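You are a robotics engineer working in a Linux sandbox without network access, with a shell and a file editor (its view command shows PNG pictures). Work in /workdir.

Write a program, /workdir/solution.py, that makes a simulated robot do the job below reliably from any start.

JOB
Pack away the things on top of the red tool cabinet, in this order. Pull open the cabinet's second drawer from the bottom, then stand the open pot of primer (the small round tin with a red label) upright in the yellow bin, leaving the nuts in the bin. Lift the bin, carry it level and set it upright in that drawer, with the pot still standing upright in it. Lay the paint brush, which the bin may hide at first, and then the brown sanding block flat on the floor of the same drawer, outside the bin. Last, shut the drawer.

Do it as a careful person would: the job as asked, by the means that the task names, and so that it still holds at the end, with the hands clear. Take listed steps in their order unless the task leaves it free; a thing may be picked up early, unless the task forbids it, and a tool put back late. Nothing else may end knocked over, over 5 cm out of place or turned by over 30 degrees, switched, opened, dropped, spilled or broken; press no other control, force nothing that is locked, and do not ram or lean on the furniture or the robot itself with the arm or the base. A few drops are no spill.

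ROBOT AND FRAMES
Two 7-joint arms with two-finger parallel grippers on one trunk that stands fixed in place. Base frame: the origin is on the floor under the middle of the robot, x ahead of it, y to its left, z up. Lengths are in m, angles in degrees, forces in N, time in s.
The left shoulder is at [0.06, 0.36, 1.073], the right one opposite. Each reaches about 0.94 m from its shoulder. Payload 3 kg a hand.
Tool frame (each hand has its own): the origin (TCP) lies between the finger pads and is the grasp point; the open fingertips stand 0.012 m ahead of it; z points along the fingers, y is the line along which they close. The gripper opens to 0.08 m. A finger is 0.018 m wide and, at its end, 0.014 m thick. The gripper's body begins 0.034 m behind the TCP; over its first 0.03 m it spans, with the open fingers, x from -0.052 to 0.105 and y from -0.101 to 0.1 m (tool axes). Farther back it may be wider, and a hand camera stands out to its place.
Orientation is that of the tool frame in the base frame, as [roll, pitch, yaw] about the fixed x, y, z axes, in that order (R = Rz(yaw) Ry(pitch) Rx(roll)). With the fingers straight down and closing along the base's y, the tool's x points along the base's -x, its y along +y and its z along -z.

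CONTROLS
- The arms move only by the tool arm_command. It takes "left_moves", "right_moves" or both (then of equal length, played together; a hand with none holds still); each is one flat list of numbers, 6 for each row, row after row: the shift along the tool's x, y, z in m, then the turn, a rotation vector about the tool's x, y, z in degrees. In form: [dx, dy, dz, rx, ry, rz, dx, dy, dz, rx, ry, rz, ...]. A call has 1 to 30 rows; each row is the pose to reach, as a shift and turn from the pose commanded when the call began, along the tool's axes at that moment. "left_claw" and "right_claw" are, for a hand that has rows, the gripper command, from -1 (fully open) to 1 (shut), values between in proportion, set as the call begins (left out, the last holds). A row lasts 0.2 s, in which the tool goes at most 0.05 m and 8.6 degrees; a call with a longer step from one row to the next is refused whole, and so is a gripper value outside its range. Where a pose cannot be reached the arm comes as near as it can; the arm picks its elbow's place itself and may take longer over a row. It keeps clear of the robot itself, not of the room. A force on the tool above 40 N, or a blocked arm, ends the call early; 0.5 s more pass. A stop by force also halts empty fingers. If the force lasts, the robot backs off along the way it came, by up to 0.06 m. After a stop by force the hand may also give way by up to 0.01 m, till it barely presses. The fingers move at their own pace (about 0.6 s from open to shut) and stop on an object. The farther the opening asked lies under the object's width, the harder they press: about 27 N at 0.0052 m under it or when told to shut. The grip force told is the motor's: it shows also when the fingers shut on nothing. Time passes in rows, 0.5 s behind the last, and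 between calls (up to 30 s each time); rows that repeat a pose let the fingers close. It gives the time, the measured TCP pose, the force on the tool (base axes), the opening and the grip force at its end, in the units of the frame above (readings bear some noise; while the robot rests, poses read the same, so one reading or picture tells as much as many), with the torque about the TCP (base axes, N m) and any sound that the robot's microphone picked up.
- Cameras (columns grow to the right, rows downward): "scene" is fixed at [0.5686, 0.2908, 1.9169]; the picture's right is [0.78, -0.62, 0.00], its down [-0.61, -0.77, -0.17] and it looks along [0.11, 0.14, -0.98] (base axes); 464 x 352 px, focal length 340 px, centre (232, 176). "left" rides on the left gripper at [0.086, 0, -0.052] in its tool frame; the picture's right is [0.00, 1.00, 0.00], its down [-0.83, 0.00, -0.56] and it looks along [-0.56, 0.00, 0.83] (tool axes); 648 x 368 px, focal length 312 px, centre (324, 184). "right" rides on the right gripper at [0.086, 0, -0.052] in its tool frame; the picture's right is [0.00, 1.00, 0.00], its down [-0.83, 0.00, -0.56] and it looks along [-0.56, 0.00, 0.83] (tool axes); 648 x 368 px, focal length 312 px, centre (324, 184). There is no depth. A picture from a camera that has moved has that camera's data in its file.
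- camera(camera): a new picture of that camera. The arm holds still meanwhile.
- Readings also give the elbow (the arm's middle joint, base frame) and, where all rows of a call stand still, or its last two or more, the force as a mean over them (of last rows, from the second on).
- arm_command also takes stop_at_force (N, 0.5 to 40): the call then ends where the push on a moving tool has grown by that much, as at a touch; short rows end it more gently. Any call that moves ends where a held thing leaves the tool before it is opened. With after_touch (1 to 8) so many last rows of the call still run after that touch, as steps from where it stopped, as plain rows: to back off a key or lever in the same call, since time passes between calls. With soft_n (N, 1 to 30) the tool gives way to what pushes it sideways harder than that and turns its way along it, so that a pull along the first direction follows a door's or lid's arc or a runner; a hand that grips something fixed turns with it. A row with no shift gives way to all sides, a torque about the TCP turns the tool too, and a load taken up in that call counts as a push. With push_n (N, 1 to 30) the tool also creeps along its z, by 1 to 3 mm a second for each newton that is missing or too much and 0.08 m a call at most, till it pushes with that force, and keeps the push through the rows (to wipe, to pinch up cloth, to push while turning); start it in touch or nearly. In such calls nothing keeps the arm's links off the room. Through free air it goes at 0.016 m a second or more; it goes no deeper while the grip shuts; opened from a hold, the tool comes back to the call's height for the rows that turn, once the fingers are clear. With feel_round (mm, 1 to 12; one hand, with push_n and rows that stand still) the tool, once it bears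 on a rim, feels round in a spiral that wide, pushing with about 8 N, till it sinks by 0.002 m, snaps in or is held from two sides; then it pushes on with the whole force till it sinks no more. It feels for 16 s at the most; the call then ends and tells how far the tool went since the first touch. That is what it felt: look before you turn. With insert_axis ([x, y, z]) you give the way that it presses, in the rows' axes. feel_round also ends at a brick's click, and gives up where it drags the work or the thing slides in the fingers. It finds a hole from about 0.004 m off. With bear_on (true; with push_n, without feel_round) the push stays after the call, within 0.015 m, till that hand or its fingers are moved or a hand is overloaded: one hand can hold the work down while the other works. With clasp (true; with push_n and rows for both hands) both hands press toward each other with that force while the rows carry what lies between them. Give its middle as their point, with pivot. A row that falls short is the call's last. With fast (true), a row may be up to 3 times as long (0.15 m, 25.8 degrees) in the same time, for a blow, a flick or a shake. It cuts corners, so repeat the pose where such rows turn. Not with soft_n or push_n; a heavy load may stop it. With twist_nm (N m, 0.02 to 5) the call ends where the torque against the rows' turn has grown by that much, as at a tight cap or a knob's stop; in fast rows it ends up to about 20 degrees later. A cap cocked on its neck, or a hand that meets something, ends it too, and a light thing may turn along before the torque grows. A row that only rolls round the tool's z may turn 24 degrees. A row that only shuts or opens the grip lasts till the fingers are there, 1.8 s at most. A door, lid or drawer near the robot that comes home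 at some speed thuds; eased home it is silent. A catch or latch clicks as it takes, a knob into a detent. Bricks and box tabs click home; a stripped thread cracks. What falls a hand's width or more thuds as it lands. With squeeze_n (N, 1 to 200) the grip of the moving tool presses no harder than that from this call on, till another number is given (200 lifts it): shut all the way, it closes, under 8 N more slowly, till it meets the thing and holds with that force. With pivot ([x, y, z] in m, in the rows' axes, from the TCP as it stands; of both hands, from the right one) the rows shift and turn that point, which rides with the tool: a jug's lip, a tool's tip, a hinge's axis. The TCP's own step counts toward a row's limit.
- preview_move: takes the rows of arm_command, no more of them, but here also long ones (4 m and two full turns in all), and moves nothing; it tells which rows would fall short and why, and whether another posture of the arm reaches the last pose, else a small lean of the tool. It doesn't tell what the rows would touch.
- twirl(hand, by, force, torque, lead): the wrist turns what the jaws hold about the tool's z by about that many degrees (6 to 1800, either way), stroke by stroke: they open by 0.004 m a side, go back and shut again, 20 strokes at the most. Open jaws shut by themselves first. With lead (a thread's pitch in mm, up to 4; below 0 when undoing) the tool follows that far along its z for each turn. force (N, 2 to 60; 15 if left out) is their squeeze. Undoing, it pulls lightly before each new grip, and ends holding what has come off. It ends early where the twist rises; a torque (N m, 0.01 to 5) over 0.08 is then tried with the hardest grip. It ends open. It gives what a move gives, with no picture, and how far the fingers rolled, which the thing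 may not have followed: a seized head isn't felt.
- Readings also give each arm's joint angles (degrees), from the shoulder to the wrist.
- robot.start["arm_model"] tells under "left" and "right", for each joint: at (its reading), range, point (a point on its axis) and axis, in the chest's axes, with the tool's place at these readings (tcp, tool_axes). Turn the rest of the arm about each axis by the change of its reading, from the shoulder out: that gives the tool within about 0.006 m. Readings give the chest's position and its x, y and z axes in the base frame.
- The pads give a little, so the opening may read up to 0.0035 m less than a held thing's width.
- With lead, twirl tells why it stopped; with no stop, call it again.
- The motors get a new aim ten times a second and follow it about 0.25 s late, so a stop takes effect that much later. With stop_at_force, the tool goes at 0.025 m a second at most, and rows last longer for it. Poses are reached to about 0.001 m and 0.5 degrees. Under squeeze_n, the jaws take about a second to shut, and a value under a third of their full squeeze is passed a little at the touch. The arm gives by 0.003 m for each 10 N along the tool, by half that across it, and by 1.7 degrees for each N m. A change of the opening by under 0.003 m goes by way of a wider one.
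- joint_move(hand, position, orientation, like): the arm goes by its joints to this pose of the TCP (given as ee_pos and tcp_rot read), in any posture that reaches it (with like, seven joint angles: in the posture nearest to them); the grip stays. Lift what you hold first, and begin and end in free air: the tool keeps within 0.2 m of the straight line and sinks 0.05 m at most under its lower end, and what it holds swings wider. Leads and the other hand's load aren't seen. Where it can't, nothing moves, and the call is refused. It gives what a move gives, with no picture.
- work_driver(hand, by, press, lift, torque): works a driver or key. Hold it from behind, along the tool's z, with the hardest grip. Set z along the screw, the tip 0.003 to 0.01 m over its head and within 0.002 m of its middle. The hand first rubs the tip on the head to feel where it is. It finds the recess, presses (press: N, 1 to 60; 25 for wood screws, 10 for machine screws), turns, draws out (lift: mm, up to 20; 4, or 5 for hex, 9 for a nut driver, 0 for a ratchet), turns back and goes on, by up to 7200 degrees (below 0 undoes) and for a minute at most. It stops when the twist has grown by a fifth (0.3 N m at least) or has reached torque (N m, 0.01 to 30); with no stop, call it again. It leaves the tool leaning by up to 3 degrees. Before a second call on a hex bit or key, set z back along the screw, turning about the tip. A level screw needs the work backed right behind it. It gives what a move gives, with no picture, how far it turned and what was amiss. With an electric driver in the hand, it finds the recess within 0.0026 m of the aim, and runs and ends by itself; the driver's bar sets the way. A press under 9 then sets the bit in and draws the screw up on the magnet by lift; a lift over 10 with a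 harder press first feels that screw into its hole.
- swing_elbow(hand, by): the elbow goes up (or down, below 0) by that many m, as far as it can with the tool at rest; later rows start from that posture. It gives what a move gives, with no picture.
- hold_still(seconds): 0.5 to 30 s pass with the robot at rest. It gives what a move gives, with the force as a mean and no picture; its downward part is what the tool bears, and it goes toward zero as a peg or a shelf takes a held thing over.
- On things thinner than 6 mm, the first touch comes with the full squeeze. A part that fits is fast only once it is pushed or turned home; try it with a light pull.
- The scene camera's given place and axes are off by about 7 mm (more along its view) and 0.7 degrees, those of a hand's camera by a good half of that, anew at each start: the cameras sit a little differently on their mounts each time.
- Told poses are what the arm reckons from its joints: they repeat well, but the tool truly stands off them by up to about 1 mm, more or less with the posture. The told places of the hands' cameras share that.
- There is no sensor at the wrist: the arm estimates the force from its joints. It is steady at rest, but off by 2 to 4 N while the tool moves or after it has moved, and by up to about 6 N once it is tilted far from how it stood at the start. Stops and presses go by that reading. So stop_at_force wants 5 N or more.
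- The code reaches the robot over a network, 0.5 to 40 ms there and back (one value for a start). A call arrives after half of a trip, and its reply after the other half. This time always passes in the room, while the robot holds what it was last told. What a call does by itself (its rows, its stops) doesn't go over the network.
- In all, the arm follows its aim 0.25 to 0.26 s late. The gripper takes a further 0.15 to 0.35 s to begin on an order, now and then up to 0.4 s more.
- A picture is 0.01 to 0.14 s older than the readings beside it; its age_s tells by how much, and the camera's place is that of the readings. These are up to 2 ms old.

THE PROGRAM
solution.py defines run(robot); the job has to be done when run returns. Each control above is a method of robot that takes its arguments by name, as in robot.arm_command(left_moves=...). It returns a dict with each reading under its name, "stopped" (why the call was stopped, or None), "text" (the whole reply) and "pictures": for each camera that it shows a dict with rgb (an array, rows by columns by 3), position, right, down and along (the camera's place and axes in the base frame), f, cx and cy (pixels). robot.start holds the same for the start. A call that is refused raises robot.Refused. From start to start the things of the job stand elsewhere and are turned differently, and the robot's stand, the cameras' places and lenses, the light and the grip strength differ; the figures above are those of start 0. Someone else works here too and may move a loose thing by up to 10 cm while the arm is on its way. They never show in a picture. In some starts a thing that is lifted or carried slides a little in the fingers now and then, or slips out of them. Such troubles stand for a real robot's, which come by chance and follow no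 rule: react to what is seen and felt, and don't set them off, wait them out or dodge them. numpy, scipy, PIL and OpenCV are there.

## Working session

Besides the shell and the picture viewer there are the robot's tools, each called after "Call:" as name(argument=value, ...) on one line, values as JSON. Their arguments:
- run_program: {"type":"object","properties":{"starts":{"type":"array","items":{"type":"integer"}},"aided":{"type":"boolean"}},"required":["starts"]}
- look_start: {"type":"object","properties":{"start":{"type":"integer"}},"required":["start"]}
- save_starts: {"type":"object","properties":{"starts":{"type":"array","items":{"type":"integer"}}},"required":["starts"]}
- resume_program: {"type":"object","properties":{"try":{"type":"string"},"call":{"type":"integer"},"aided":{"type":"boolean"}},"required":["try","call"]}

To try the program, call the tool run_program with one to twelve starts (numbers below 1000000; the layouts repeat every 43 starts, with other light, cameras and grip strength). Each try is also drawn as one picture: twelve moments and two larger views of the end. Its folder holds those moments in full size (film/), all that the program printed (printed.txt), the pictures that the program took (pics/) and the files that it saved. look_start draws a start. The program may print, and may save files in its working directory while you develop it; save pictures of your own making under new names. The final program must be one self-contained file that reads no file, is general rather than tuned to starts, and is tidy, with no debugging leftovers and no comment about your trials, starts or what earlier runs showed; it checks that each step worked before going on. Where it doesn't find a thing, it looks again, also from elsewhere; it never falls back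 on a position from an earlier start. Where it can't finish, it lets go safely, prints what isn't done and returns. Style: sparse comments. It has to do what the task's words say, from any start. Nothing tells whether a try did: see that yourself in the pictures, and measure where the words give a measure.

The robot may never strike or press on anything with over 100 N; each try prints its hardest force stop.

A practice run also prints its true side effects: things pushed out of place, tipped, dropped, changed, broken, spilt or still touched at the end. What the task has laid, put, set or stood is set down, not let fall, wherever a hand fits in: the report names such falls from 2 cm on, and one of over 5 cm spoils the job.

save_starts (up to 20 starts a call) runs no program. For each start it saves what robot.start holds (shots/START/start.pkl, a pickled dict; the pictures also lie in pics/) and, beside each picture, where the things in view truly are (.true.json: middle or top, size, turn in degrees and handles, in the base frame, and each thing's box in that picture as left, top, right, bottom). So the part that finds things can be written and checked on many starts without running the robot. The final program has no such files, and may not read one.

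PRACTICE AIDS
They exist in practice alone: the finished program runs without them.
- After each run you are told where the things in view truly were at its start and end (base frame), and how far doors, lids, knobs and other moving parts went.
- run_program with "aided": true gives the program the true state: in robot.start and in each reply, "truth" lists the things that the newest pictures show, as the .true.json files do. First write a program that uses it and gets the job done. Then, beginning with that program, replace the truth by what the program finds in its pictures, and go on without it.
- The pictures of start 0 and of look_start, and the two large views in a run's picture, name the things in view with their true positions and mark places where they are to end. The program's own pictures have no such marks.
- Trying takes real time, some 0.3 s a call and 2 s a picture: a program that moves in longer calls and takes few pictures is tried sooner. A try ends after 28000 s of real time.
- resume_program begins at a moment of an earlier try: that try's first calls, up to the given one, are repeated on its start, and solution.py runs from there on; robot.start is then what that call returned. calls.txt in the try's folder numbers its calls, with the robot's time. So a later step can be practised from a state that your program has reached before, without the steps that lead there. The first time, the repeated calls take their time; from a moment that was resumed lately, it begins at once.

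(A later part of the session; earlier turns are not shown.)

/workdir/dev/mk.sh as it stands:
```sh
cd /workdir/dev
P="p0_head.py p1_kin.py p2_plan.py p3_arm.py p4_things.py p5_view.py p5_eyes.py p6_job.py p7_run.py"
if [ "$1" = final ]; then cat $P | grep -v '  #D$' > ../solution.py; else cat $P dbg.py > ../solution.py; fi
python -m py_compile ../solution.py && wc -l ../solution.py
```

```bash
cd /workdir && ls runs/043_start216/ && cat runs/043_start216/log.txt | cut -c1-220 | head -150
```

```text
calls.txt
d002_left.pkl
d003_right.pkl
d004_scene.pkl
d011_scene.pkl
d016_left.pkl
d021_scene.pkl
d022_scene.pkl
d047_scene.pkl
d067_scene.pkl
d068_scene.pkl
d075_scene.pkl
d076_left.pkl
d086_scene.pkl
d087_left.pkl
d098_scene.pkl
d099_scene.pkl
d105_scene.pkl
d106_left.pkl
d121_scene.pkl
d127_scene.pkl
d128_left.pkl
d155_scene.pkl
d156_scene.pkl
d163_scene.pkl
d164_left.pkl
d176_scene.pkl
d183_scene.pkl
d184_left.pkl
d205_scene.pkl
d206_left.pkl
d228_scene.pkl
d229_scene.pkl
d234_scene.pkl
d235_left.pkl
d246_scene.pkl
d247_left.pkl
d262_scene.pkl
d263_scene.pkl
d285_scene.pkl
film
film.png
log.txt
pics
printed.txt
solution.py
MOUNT left [ 0.0861 -0.0006 -0.0517] [ 0.0861 -0.0006 -0.0517]
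MOUNT right [ 0.0862 -0.0015 -0.0521] [ 0.0862 -0.0015 -0.0521]
CAB find [0.572 0.229] 45.1 [1. 1. 1. 1.] err [8.3 6.5] 0.08
  #5 5.2 r joint dq 0.3 p[0.459, -0.1, 1.306] F[-0.2, 0.6, -0.6] T[-0.08, 0.11, 0.03] w0.08 0.2 q[30, -12, 3, 98, 0, 95, 33] 
  #6 7.2 r joint dq 0.6 p[0.398, -0.221, 1.304] F[-0.9, 2.6, -1.8] T[-0.3, -0.02, -0.01] w0.08 0.1 q[19, -32, 3, 115, 0, 96, 22] 
  #7 8.5 r joint dq 0.4 p[0.319, -0.309, 1.266] F[-0.9, 1.2, 0.3] T[-0.1, 0.07, -0.02] w0.08 0.0 q[10, -51, 1, 133, 0, 98, 11] 
  #8 9.7 r joint dq 0.2 p[0.244, -0.359, 1.199] F[-0.4, 0.2, -0.5] T[-0.02, 0.05, -0.02] w0.08 0.1 q[0, -70, 0, 150, 0, 100, 0] 
  #9 11.0 l joint dq 0.2 p[0.292, 0.332, 1.212] F[0.4, 0.7, 2.2] T[0.02, 0.14, -0.08] w0.08 0.0 q[11, -60, -2, 145, -2, 95, -36] 
  #10 12.3 l joint dq 0.4 p[0.218, 0.268, 1.199] F[-0.5, 1.5, 1.5] T[-0.08, -0.07, 0.11] w0.08 0.0 q[30, -70, 0, 150, 0, 100, -60] 
CAB find [0.573 0.23 ] 45.1 [1. 1. 1. 1.] err [9.8 6.7] 0.07
  #12 16.4 l joint dq 1.2 p[0.326, 0.258, 1.276] F[-2.0, 0.8, 2.0] T[0.02, -0.13, 0.04] w0.08 0.0 q[15, -50, 11, 132, -10, 94, -75] 
  #13 17.9 l joint dq 1.6 p[0.458, 0.247, 1.317] F[-0.5, 1.7, 3.2] T[-0.25, 0.18, 0.04] w0.08 0.0 q[-1, -29, 23, 114, -19, 88, -90] 
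  #14 19.1 l joint dq 0.9 p[0.6, 0.274, 1.33] F[-0.5, 1.2, 3.4] T[-0.11, 0.16, -0.08] w0.08 0.1 q[-18, -9, 35, 96, -28, 82, -106] 
  #15 20.4 l joint dq 3.1 p[0.722, 0.378, 1.339] F[-1.6, 0.7, 2.5] T[-0.06, 0.03, 0.01] w0.08 0.2 q[-33, 10, 44, 78, -35, 76, -122] 
CAB measure [0.573 0.219] 45.2 [0.1 1.  1.  1. ] err [ 2.3 -0.9] 0.18
SEE #16 l pot+ d1.00/0.94/0.47 2mm 0d | bin+ d0.96/0.93 2mm 1d | brush+ d0.99/0.89 3mm 1d | block+ d0.94/0.89 4mm -4d
  #17 22.8 l joint dq 1.7 p[0.598, 0.277, 1.334] F[-1.6, 1.4, 4.0] T[-0.08, 0.19, -0.12] w0.08 0.0 q[-16, -10, 32, 96, -27, 82, -107] 
  #18 24.1 l joint dq 1.6 p[0.457, 0.249, 1.32] F[0.0, 1.4, 2.8] T[-0.12, 0.17, 0.05] w0.08 0.1 q[0, -30, 21, 114, -18, 88, -90] 
  #19 25.5 l joint dq 1.0 p[0.325, 0.259, 1.277] F[0.2, 0.9, 1.5] T[-0.1, 0.2, 0.11] w0.08 0.1 q[15, -50, 11, 132, -10, 94, -75] 
  #20 26.8 l joint dq 0.6 p[0.218, 0.268, 1.2] F[-0.5, 1.6, 0.8] T[-0.12, 0.14, 0.13] w0.08 0.1 q[30, -70, 0, 150, 0, 100, -59] 
SEE #22 s pot+ n0.99/0.76/0.34 2mm 0d | bin+ n0.96/0.89 2mm 1d | brush+ n1.00/0.77 3mm 1d | block+ n0.96/0.79 4mm -4d
  #23 29.4 l arm_c moves=4 claw=-0.5 p[0.219, 0.268, 1.199] F[-1.8, 1.6, 1.8] T[-0.05, 0.02, 0.05] w0.0602 0.0 q[30, -70, 0, 150, 0, 100, -60] 
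  #24 30.9 l joint dq 0.6 p[0.34, 0.272, 1.228] F[-1.1, 4.1, 1.9] T[-0.59, 0.01, 0.06] w0.0602 0.1 q[34, -51, -4, 140, -17, 89, -66] 
  #25 32.2 l joint dq 0.3 p[0.465, 0.254, 1.238] F[-1.4, 2.2, 2.0] T[-0.14, 0.18, 0.04] w0.0602 0.2 q[38, -32, -8, 129, -35, 78, -71] 
  #26 33.6 l joint dq 2.3 p[0.583, 0.209, 1.226] F[-1.9, 1.8, 3.1] T[-0.13, 0.21, -0.08] w0.0602 0.1 q[40, -13, -11, 119, -52, 67, -77] 
  #27 35.6 l joint dq 7.4 p[0.678, 0.137, 1.182] F[-3.3, -0.4, 3.6] T[-0.03, 0.29, -0.08] w0.0602 0.0 q[40, 5, -10, 109, -70, 57, -83] 
  #28 37.6 l joint dq 1.1 p[0.738, 0.044, 1.098] F[-4.5, -0.5, 4.3] T[-0.22, 0.46, 0.01] w0.0602 0.2 q[50, 24, -20, 99, -88, 46, -88] 
  #29 39.7 l joint dq 0.3 p[0.751, -0.042, 0.968] F[-2.2, 0.9, 3.0] T[0.02, 0.54, -0.23] w0.0602 0.0 q[55, 44, -25, 89, -105, 35, -94] 
  #30 40.9 l joint dq 0.6 p[0.718, -0.093, 0.805] F[-3.6, 1.9, 3.4] T[0.1, 0.52, -0.06] w0.0602 0.0 q[59, 62, -29, 79, -122, 25, -100] 
  #31 42.8 l joint dq 0.2 p[0.709, -0.011, 0.694] F[-3.6, 0.4, 3.3] T[0.03, 0.45, 0.02] w0.0602 0.0 q[52, 69, -20, 82, -123, 42, -99] 
  #32 44.0 l joint dq 1.4 p[0.667, 0.07, 0.604] F[-4.1, 1.1, 3.3] T[0.16, 0.46, -0.21] w0.0602 0.1 q[46, 76, -11, 87, -124, 59, -96] 
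  #33 45.1 l joint dq 1.8 p[0.606, 0.137, 0.55] F[-3.7, 0.6, 4.6] T[-0.08, 0.66, -0.18] w0.0602 0.1 q[39, 82, -1, 92, -124, 77, -95] 
  #34 47.3 l arm_c moves=3 stop_at_force=10 p[0.644, 0.149, 0.545] F[-2.5, 0.4, 4.0] T[-0.06, 0.58, -0.23] w0.0602 0.1 q[36, 84, -3, 85, -125, 73, -96] 
  #35 50.2 l arm_c moves=4 claw=1.0 soft_n=5 squeeze_n=12 p[0.643, 0.148, 0.542] F[-4.4, 1.9, -4.8] T[-0.21, 0.3, -0.06] w0.0282 11.0 q[36, 83, -4, 87, -126, 70, -97] 
  #36 51.5 l arm_c moves=4 claw=1.0 squeeze_n=200 soft_n=5 p[0.643, 0.148, 0.542] F[-2.9, 2.4, -0.2] T[-0.26, 0.12, -0.04] w0.0278 21.7 q[36, 83, -4, 87, -126, 70, -97] 
  #37 54.9 l arm_c moves=14 p[0.53, 0.035, 0.542] F[-1.1, 0.2, -2.6] T[0.03, -0.04, -0.1] w0.0278 21.7 q[46, 82, 6, 90, -116, 81, -100] 
  #38 57.5 l arm_c moves=4 claw=-0.5 p[0.53, 0.035, 0.543] F[-5.1, 1.5, 3.3] T[0.08, 0.59, -0.24] w0.0602 0.0 q[46, 83, 6, 89, -116, 81, -100] 
  #39 58.4 l arm_c moves=2 p[0.505, 0.028, 0.55] F[-1.6, 0.4, 4.6] T[0.14, 0.62, 0.05] w0.0602 0.0 q[47, 80, 7, 93, -114, 82, -100] 
  #40 59.7 l joint dq 0.4 p[0.525, 0.01, 0.596] F[-3.3, 1.9, 3.0] T[-0.09, 0.45, -0.41] w0.0602 0.2 q[49, 75, 6, 94, -110, 82, -98] 
  #41 61.1 l joint dq 0.8 p[0.585, 0.035, 0.793] F[-4.0, 0.0, 5.2] T[-0.12, 0.66, -0.21] w0.0602 0.1 q[46, 51, 4, 104, -92, 85, -92] 
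  #42 62.5 l joint dq 1.6 p[0.578, 0.101, 0.964] F[-1.5, -0.8, 3.8] T[-0.16, 0.41, -0.15] w0.0602 0.0 q[41, 27, 6, 113, -74, 89, -85] 
  #43 64.1 l joint dq 2.6 p[0.516, 0.176, 1.089] F[-1.6, -0.6, 4.9] T[-0.25, 0.16, -0.15] w0.0602 0.1 q[37, 2, 6, 122, -56, 91, -79] 
  #44 65.6 l joint dq 1.4 p[0.422, 0.237, 1.162] F[-0.1, 1.7, 2.8] T[-0.15, 0.07, 0.07] w0.0602 0.1 q[35, -22, 3, 132, -37, 94, -73] 
  #45 67.0 l joint dq 0.4 p[0.317, 0.268, 1.193] F[-1.1, 2.4, 2.0] T[0.0, 0.02, -0.16] w0.0602 0.0 q[33, -46, 1, 141, -18, 97, -66] 
  #46 68.5 l joint dq 0.5 p[0.219, 0.268, 1.2] F[-0.6, 2.2, 2.0] T[-0.12, 0.18, 0.07] w0.0602 0.0 q[30, -70, 0, 150, 0, 100, -60] 
OUT belief 0.160 seen 0.153 true 0.1603
  #48 71.5 l arm_c moves=4 claw=1.0 p[0.219, 0.268, 1.2] F[-0.2, 1.7, 1.2] T[-0.27, 0.11, 0.11] w0.0 16.8 q[30, -70, 0, 150, 0, 100, -60] 
  #49 73.0 l joint dq 0.6 p[0.276, 0.167, 1.186] F[-0.8, 1.1, 1.0] T[0.02, 0.05, -0.07] w0.0 17.3 q[32, -50, 0, 145, 14, 86, -60] 
  #50 74.5 l joint dq 0.5 p[0.34, 0.075, 1.145] F[0.3, 2.2, 1.7] T[-0.03, 0.16, 0.22] w0.0 17.2 q[32, -30, 1, 140, 30, 73, -60] 
  #51 75.8 l joint dq 1.4 p[0.409, 0.009, 1.066] F[0.6, 0.5, -1.2] T[0.08, 0.33, 0.02] w0.0 17.5 q[34, -10, 0, 135, 45, 59, -61] 
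  #52 77.1 l joint dq 0.8 p[0.464, -0.022, 0.944] F[-0.6, 1.1, -1.8] T[-0.11, 0.24, 0.11] w0.0 17.3 q[34, 10, 1, 130, 61, 45, -61] 
  #53 78.4 l joint dq 1.1 p[0.484, -0.002, 0.79] F[-0.7, 0.8, -0.5] T[-0.1, 0.16, 0.18] w0.0 17.2 q[33, 30, 4, 125, 76, 31, -62] 
  #54 79.3 l joint dq 2.2 p[0.493, 0.02, 0.746] F[0.0, 1.4, 0.8] T[-0.09, 0.25, 0.1] w0.0 17.1 q[33, 36, 4, 123, 83, 25, -60] 
  #55 80.6 l joint dq 1.0 p[0.496, 0.115, 0.657] F[-0.4, 0.6, 1.6] T[0.14, 0.05, 0.08] w0.0 17.4 q[38, 48, -2, 119, 109, 10, -56] 
  #56 81.9 l joint dq 8.2 p[0.439, 0.226, 0.595] F[0.1, 0.6, 1.9] T[0.1, 0.04, -0.02] w0.0 17.0 q[42, 60, -6, 116, 125, -6, -41] 
  #57 84.4 l arm_c moves=3 stop_at_force=8 p[0.439, 0.225, 0.546] F[-1.7, 2.4, 2.2] T[-0.28, -0.04, -0.08] w0.0 17.8 q[44, 68, -8, 109, 128, -4, -43] 
  #58 89.5 l arm_c moves=19 p[0.283, 0.068, 0.548] F[-1.5, 0.9, 1.5] T[0.01, 0.09, -0.06] w0.0 16.9 q[57, 65, 4, 110, 140, -6, -36] 
  #59 90.6 l arm_c moves=3 p[0.305, 0.09, 0.593] F[-1.8, 1.4, 2.0] T[-0.09, -0.08, 0.04] w0.0 17.5 q[51, 58, 6, 118, 136, -7, -37] 
  #60 91.9 l joint dq 1.2 p[0.401, -0.018, 0.711] F[-1.7, 2.8, -0.2] T[-0.2, -0.02, 0.12] w0.0 17.2 q[49, 39, 4, 122, 118, 9, -41] 
  #61 93.9 l joint dq 1.7 p[0.441, -0.083, 0.866] F[-0.5, 1.1, -1.4] T[-0.02, 0.32, -0.01] w0.0 16.9 q[43, 21, 6, 127, 97, 23, -44] 
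  #62 95.1 l joint dq 2.2 p[0.424, -0.091, 1.015] F[-0.8, 1.9, -2.0] T[-0.2, 0.33, -0.05] w0.0 17.3 q[40, 3, 5, 132, 78, 38, -48] 
  #63 96.4 l joint dq 1.5 p[0.372, -0.046, 1.122] F[0.1, 2.0, 0.8] T[0.1, 0.19, -0.05] w0.0 17.4 q[38, -15, 4, 136, 59, 54, -50] 
  #64 97.6 l joint dq 1.1 p[0.312, 0.037, 1.178] F[-0.1, 3.1, -2.1] T[-0.36, 0.21, 0.11] w0.0 16.8 q[35, -34, 2, 141, 40, 70, -54] 
  #65 98.8 l joint dq 0.4 p[0.261, 0.146, 1.197] F[-0.2, 2.6, 0.8] T[-0.14, 0.14, 0.02] w0.0 17.1 q[33, -52, 1, 146, 20, 84, -57] 
  #66 100.1 l joint dq 0.2 p[0.218, 0.268, 1.199] F[-0.5, 1.1, 1.2] T[0.08, 0.24, 0.11] w0.0 16.5 q[30, -70, 0, 150, 0, 100, -60] 
OUT belief 0.369 seen 0.36 true 0.3685
SEE #68 s pot+ n0.99/0.76/0.34 2mm 0d | bin+ n0.97/0.89 2mm 1d | brush+ n1.00/0.74 3mm 1d | block+ n0.96/0.77 4mm -4d
PLAN pot left cost 1.97 grasp [-0.017  0.047  0.057] tilt 22 place [0.151 0.001 0.973] -40 (0.17, 0.1, 0.0, 0.0) 26 cpu 12
  #69 104.7 l arm_c moves=4 claw=-1.0 p[0.218, 0.268, 1.199] F[0.0, 1.4, 1.0] T[-0.13, 0.1, -0.05] w0.08 0.2 q[30, -70, 0, 150, 0, 100, -60] 
  #70 106.1 l joint dq 0.2 p[0.335, 0.243, 1.267] F[-0.4, 1.3, 1.7] T[-0.09, 0.08, 0.1] w0.08 0.0 q[24, -48, 0, 132, -1, 92, -79] 
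  #71 107.5 l joint dq 0.4 p[0.48, 0.235, 1.295] F[-1.8, 1.3, -0.9] T[-0.13, 0.07, 0.02] w0.08 0.1 q[19, -25, -1, 113, -3, 84, -98] 
  #72 109.6 l joint dq 5.3 p[0.634, 0.252, 1.276] F[-1.8, 2.2, 1.9] T[0.04, -0.06, 0.02] w0.08 0.1 q[18, -3, -6, 95, -5, 75, -117] 
  #73 111.0 l joint dq 0.8 p[0.775, 0.299, 1.208] F[-0.4, 1.0, 3.2] T[-0.21, 0.17, 0.07] w0.08 0.1 q[7, 20, -1, 77, -6, 67, -137] 
  #74 112.5 l joint dq 1.5 p[0.88, 0.369, 1.101] F[0.7, 0.2, 2.8] T[0.0, 0.25, -0.06] w0.08 0.0 q[1, 42, 0, 59, -9, 59, -156] 
SEE #75 s pot- n0.65/0.45/0.05 2mm 0d | bin+ n0.99/0.19 2mm 1d | brush+ n1.00/0.79 3mm 1d | block-  4mm -4d
SEE #76 l pot+ n0.99/0.91/0.46 1mm 0d
  #77 116.0 l arm_c moves=4 claw=0.15 p[0.88, 0.369, 1.102] F[-0.9, 1.4, 2.8] T[0.07, 0.19, -0.01] w0.0339 0.1 q[1, 42, 0, 59, -9, 59, -156] 
  #78 117.8 l arm_c moves=2 stop_at_force=8 p[0.891, 0.37, 1.072] F[0.0, 0.5, 3.5] T[0.0, 0.34, -0.08] w0.0339 0.0 q[1, 45, 0, 57, -9, 57, -156] 
  #79 120.9 l arm_c moves=3 stop_at_force=8 p[0.912, 0.379, 1.018] F[-1.9, 0.1, 2.4] T[0.06, 0.1, 0.13] w0.0339 0.0 q[0, 54, 0, 50, -9, 56, -156] 
  #80 122.6 l arm_c moves=4 claw=1.0 squeeze_n=200 p[0.912, 0.378, 1.018] F[-1.7, 0.4, 3.9] T[-0.24, -0.14, -0.05] w0.0035 22.3 q[0, 54, 0, 50, -9, 56, -156] 
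  #81 123.9 l arm_c moves=4 p[0.912, 0.378, 1.037] F[-3.1, 2.2, -2.5] T[-0.1, 0.11, -0.13] w0.0035 22.4 q[0, 54, 0, 48, -10, 58, -156] 
HELD lifted pot [0.929, 0.333, 1.013] tilt 4 slid [-0. -1.  3.] w 0.0035 pot tilt 4
  #83 127.1 l arm_c moves=9 p[0.814, 0.381, 1.188] F[-0.6, 2.7, -0.5] T[-0.01, 0.32, -0.07] w0.0035 21.6 q[-1, 25, 2, 74, -9, 61, -157] 
  #84 129.2 l arm_c moves=8 p[0.658, 0.373, 1.187] F[-1.3, 0.4, -1.7] T[0.07, 0.17, -0.01] w0.0029 22.3 q[-1, -5, 2, 114, -12, 52, -148] 
HELD advance pot [0.681, 0.33, 1.157] tilt 5 slid [-1. -1. 10.] w 0.0029 pot tilt 5
SEE #86 s bin+ n0.97/0.33 2mm 1d | brush-  3mm 1d | block-  4mm -4d
SEE #87 l bin+ n0.96/0.34 2mm 1d | brush+ n0.98/0.34 3mm 1d | block+ n0.91/0.84 1mm 0d
  #88 136.2 l arm_c moves=7 stop_at_force=8 p[0.658, 0.372, 1.061] F[-1.3, 1.5, -1.9] T[0.0, 0.13, 0.01] w0.0029 22.1 q[-2, 1, 2, 125, -17, 35, -142] 
HELD advance pot [0.682, 0.33, 1.032] tilt 5 slid [ 0. -1. 10.] w 0.0029 pot tilt 5
  #90 140.3 l arm_c moves=29 stop_at_force=8.15 p[0.658, 0.373, 1.041] F[-2.1, 2.6, -0.3] T[-0.16, 0.18, -0.19] w0.0029 21.8 q[-2, 3, 2, 126, -17, 32, -142] STOP row 18: touch
  #91 142.7 l arm_c moves=15 stop_at_force=12.15 p[0.658, 0.372, 1.037] F[-1.9, 0.7, 1.7] T[-0.15, 0.05, -0.04] w0.0029 22.0 q[-2, 3, 2, 127, -17, 31, -141] STOP row 9: touch
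HELD down pot [0.681, 0.329, 1.01] tilt 1 slid [-1. -1.  7.] w 0.0029 pot tilt 1
  #93 144.5 l arm_c moves=4 claw=0.3 p[0.658, 0.371, 1.036] F[-0.8, 2.0, 1.0] T[-0.21, -0.02, -0.04] w0.0282 0.0 q[-2, 3, 2, 127, -19, 32, -140] 
  #94 145.6 l arm_c moves=3 p[0.637, 0.362, 1.092] F[-0.7, 0.7, 2.7] T[0.01, 0.16, -0.02] w0.0282 0.2 q[-1, -4, 2, 127, -16, 39, -141] 
  #95 147.0 l joint dq 0.9 p[0.512, 0.298, 1.169] F[-0.8, 1.9, 3.1] T[-0.12, 0.17, 0.08] w0.0282 0.1 q[10, -26, 1, 135, -12, 59, -114] 
  #96 148.4 l joint dq 0.8 p[0.365, 0.265, 1.204] F[-1.5, 2.7, 1.2] T[-0.11, 0.13, -0.09] w0.0282 0.1 q[21, -48, 0, 142, -6, 80, -87] 
  #97 149.7 l joint dq 0.5 p[0.218, 0.268, 1.2] F[-2.0, 1.5, 2.0] T[-0.15, -0.22, 0.04] w0.0282 0.2 q[30, -70, 0, 150, 0, 100, -60] 
SEE #98 s pot+ n0.99/0.83/0.34 2mm 0d | bin+ n0.92/0.72 4mm 1d | brush+ n0.99/0.70 3mm 1d | block+ n0.96/0.78 1mm 0d
SEE #99 s pot+ n0.99/0.83/0.34 2mm 0d | bin+ n0.91/0.72 4mm 1d | brush+ n1.00/0.75 3mm 1d | block+ n0.96/0.79 1mm 0d
PLAN bin left cost 0.67 grasp [ 0.    -0.07   0.102] tilt -0 place [-0.164 -0.19   0.366] -180 (0.06, 0.02, 0.0, 0.0) 46 cpu 17
  #100 153.1 l arm_c moves=4 claw=-1.0 p[0.219, 0.268, 1.2] F[-1.1, 0.7, 2.1] T[-0.22, -0.14, -0.03] w0.08 0.0 q[30, -70, 0, 150, 0, 100, -60] 
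  #101 154.5 l joint dq 0.2 p[0.326, 0.248, 1.255] F[1.0, 1.0, 2.5] T[-0.04, 0.2, 0.09] w0.08 0.0 q[18, -47, 6, 132, -2, 95, -55] 
  #102 156.0 l joint dq 0.6 p[0.462, 0.246, 1.264] F[-1.3, -0.7, 1.2] T[0.04, -0.03, -0.04] w0.08 0.1 q[5, -24, 12, 114, -4, 90, -51] 
  #103 157.4 l joint dq 7.9 p[0.605, 0.284, 1.227] F[-1.0, -0.2, 3.0] T[0.05, -0.07, 0.18] w0.08 0.0 q[0, -1, 10, 96, -7, 86, -45] 
  #104 158.8 l joint dq 1.7 p[0.728, 0.377, 1.152] F[-0.6, 1.2, 0.8] T[-0.02, 0.14, -0.05] w0.08 0.1 q[-19, 22, 22, 79, -8, 81, -41] 
SEE #105 s pot- n0.91/0.07/0.07 2mm 0d | bin+ n0.95/0.33 4mm 1d | brush- n0.96/0.09 3mm 1d | block-  1mm 0d
SEE #106 l bin+ n0.86/0.39 2mm 0d
  #107 162.4 l arm_c moves=4 claw=0.25 p[0.728, 0.376, 1.152] F[0.3, 1.2, 1.0] T[-0.01, 0.13, -0.19] w0.0298 0.1 q[-19, 22, 22, 79, -8, 81, -41] 
  #108 163.8 l arm_c moves=2 stop_at_force=8 p[0.729, 0.372, 1.129] F[-0.9, 0.4, 2.6] T[-0.09, 0.07, 0.01] w0.0298 0.0 q[-19, 22, 22, 82, -8, 78, -41] 
  #109 167.1 l arm_c moves=4 stop_at_force=8 p[0.729, 0.372, 1.062] F[-0.6, 1.0, 1.8] T[-0.26, -0.14, -0.01] w0.0298 0.1 q[-19, 23, 21, 90, -9, 68, -40] 
  #110 168.8 l arm_c moves=4 claw=1.0 squeeze_n=200 p[0.729, 0.373, 1.062] F[2.3, 1.4, 2.8] T[-0.45, 0.42, 0.03] w0.0032 22.0 q[-19, 23, 21, 90, -8, 69, -41] 
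  #111 172.4 l arm_c moves=11 p[0.729, 0.372, 1.082] F[-1.1, 1.8, -8.4] T[0.42, -0.36, 0.23] w0.008 21.9 q[-20, 32, 22, 73, -1, 88, -44] 
HELD lifted bin [0.677, 0.322, 1.038] tilt 3 slid [ 1. 12. 22.] w 0.008 pot tilt 3
  #113 174.4 l arm_c moves=3 p[0.708, 0.373, 1.122] F[-0.8, 1.6, 0.6] T[-0.11, -0.08, 0.24] w0.0 17.4 q[-21, 28, 23, 74, 1, 92, -44] STOP row 3: the held thing left the tool
HELD advance bin [0.656, 0.317, 1.022] tilt 0 slid [-3. 25. 78.] w 0.0 pot tilt 0
  #115 176.2 l arm_c moves=4 claw=0.3 p[0.708, 0.373, 1.122] F[-0.8, 1.5, 0.3] T[-0.11, -0.03, 0.18] w0.0282 0.1 q[-21, 28, 23, 74, 1, 92, -44] 
  #116 177.6 l arm_c moves=4 p[0.719, 0.385, 1.179] F[0.8, 1.6, 0.8] T[-0.03, 0.27, 0.03] w0.0282 0.0 q[-19, 33, 22, 56, 0, 104, -43] 
  #117 179.2 l joint dq 0.6 p[0.604, 0.274, 1.263] F[-0.7, 1.3, 1.3] T[-0.12, -0.07, 0.04] w0.0282 0.0 q[-7, 8, 17, 79, 0, 103, -48] 
  #118 180.6 l joint dq 0.2 p[0.458, 0.231, 1.299] F[-0.1, 0.9, 2.9] T[0.01, 0.13, 0.16] w0.0282 0.2 q[6, -18, 11, 103, 0, 102, -52] 
  #119 182.2 l joint dq 0.7 p[0.319, 0.242, 1.278] F[-0.7, 0.8, 1.4] T[0.02, 0.11, 0.07] w0.0282 0.0 q[17, -44, 6, 126, 0, 101, -56] 
  #120 183.7 l joint dq 0.5 p[0.219, 0.269, 1.199] F[0.4, 0.4, 1.6] T[0.09, 0.27, 0.03] w0.0282 0.1 q[30, -70, 0, 150, 0, 100, -60] 
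SEE #121 s pot+ n0.98/0.82/0.18 4mm 0d | bin+ n0.92/0.75 2mm 1d | brush+ n1.00/0.75 3mm 1d | block+ n0.97/0.81 1mm 0d
PLAN bin left cost 0.67 grasp [ 0.    -0.07   0.102] tilt -0 place [-0.164 -0.19   0.366] -180 (0.06, 0.02, 0.0, 0.0) 45 cpu 20
  #122 187.3 l arm_c moves=4 claw=-1.0 p[0.219, 0.269, 1.199] F[0.1, 1.7, 1.0] T[0.05, 0.22, -0.06] w0.08 0.0 q[30, -70, 0, 150, 0, 100, -60] 
  #123 188.6 l joint dq 0.7 p[0.322, 0.251, 1.247] F[-1.1, 1.2, 1.0] T[-0.12, 0.06, -0.13] w0.08 0.0 q[19, -48, 5, 134, -2, 94, -55] 
  #124 190.7 l joint dq 0.2 p[0.449, 0.25, 1.256] F[-1.6, -0.1, 0.8] T[-0.01, 0.01, 0.03] w0.08 0.0 q[6, -27, 11, 118, -3, 89, -50] 
  #125 192.1 l joint dq 2.8 p[0.586, 0.286, 1.222] F[-1.4, 1.5, 1.2] T[-0.01, -0.13, 0.19] w0.08 0.1 q[-4, -5, 14, 102, -5, 84, -45] 
  #126 193.4 l joint dq 1.2 p[0.705, 0.369, 1.152] F[0.5, 0.3, 2.4] T[-0.12, 0.14, 0.05] w0.08 0.0 q[-18, 17, 21, 86, -6, 79, -41] 
SEE #127 s pot- n0.91/0.14/0.03 4mm 0d | bin+ n0.92/0.28 2mm 1d | brush-  [0.787, 0.555, 0.96]-28 | block- n0.98/0.16 1mm 0d
SEE #128 l bin+ n0.85/0.37 2mm 1d
  #129 196.7 l arm_c moves=4 claw=0.25 p[0.705, 0.369, 1.152] F[0.1, -0.9, 2.4] T[0.16, 0.18, 0.11] w0.0301 0.2 q[-18, 16, 21, 86, -6, 78, -41] 
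  #130 198.2 l arm_c moves=2 stop_at_force=8 p[0.704, 0.37, 1.129] F[-0.1, 1.4, 1.2] T[-0.13, 0.26, 0.39] w0.0301 0.1 q[-18, 16, 20, 90, -6, 75, -41] 
  #131 201.4 l arm_c moves=4 stop_at_force=8 p[0.705, 0.369, 1.062] F[-1.0, -0.1, 2.9] T[0.0, 0.04, 0.28] w0.0301 0.0 q[-18, 18, 20, 96, -6, 66, -41] 
  #132 203.1 l arm_c moves=4 claw=1.0 squeeze_n=200 p[0.705, 0.369, 1.062] F[0.4, 1.3, 2.8] T[-0.29, 0.2, 0.16] w0.0029 21.5 q[-18, 19, 20, 96, -6, 67, -41] 
  #133 206.1 l arm_c moves=11 p[0.705, 0.369, 1.082] F[-0.7, 2.0, -8.2] T[0.3, -0.29, 0.02] w0.0096 21.9 q[-20, 26, 21, 81, 2, 85, -45] 
HELD lifted bin [0.658, 0.318, 1.034] tilt 7 slid [-2. 16. 26.] w 0.0096 pot tilt 7
  #135 207.2 l arm_c moves=3 p[0.685, 0.371, 1.121] F[1.7, 2.3, -8.0] T[0.42, -0.17, 0.02] w0.0099 21.8 q[-22, 21, 21, 82, 4, 89, -46] 
  #136 210.8 l arm_c moves=13 p[0.592, 0.095, 1.121] F[-0.7, 1.1, -5.3] T[0.67, 0.21, 0.03] w0.0109 21.9 q[-6, 2, 29, 111, 15, 60, 22] 
  #137 211.8 l arm_c moves=2 p[0.583, 0.066, 1.122] F[-2.0, 1.9, -6.2] T[0.46, 0.2, -0.03] w0.0109 21.5 q[-4, 2, 30, 112, 14, 58, 31] 
  #138 213.1 l joint dq 2.3 p[0.573, 0.036, 1.122] F[0.9, 2.1, -7.6] T[0.32, 0.34, -0.02] w0.0109 22.1 q[14, 2, 16, 112, 13, 56, 38] 
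  #139 216.3 l arm_c moves=13 p[0.553, 0.025, 0.829] F[-2.1, 2.0, -6.9] T[0.28, 0.35, 0.09] w0.0112 21.9 q[24, 28, 10, 127, 8, 11, 60] 
  #140 218.2 l arm_c moves=7 p[0.544, 0.018, 0.682] F[-1.2, 1.1, -6.7] T[0.25, 0.51, -0.07] w0.0112 22.1 q[32, 49, 4, 119, 12, -4, 67] 
HELD advance bin [0.591, -0.028, 0.626] tilt 10 slid [-0. 22. 33.] w 0.0112 pot tilt 10
  #142 220.7 l arm_c moves=9 p[0.543, 0.017, 0.498] F[-0.8, 2.1, -5.6] T[0.48, 0.24, 0.0] w0.0106 21.8 q[32, 80, 5, 93, 12, -10, 65] 
HELD advance bin [0.592, -0.03, 0.439] tilt 8 slid [-0. 21. 36.] w 0.0106 pot tilt 8
  #144 224.9 l arm_c moves=29 stop_at_force=12.56 p[0.543, 0.018, 0.478] F[-2.5, 1.1, -4.6] T[0.67, 0.08, 0.15] w0.0074 22.2 q[32, 84, 6, 89, 12, -9, 65] STOP row 19: touch
  #145 226.7 l arm_c moves=15 stop_at_force=16.56 p[0.543, 0.018, 0.478] F[-0.2, 2.7, -3.4] T[0.36, 0.22, 0.14] w0.0077 22.0 q[31, 84, 6, 89, 12, -10, 65] STOP row 6: touch
HELD down bin [0.597, -0.033, 0.429] tilt 0 slid [-1. 12. 29.] w 0.0077 pot tilt 0
  #147 228.4 l arm_c moves=4 claw=0.3 p[0.542, 0.018, 0.478] F[-1.5, 1.8, 2.5] T[0.01, 0.03, 0.12] w0.0278 0.2 q[32, 84, 5, 89, 12, -9, 65] 
  #148 229.6 l arm_c moves=3 p[0.531, 0.03, 0.536] F[-0.7, 0.9, -0.7] T[0.0, 0.16, 0.07] w0.0278 0.1 q[30, 73, 6, 103, 13, -12, 64] 
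```

```bash
cd /workdir && bash dev/mk.sh final && cmp solution.py dev/final_v9.py && echo same && wc -l solution.py && grep -n -i -E "truth|open\(|pickle|debug|dbg" solution.py | head
```

```text
1933 ../solution.py
same
1933 solution.py
```

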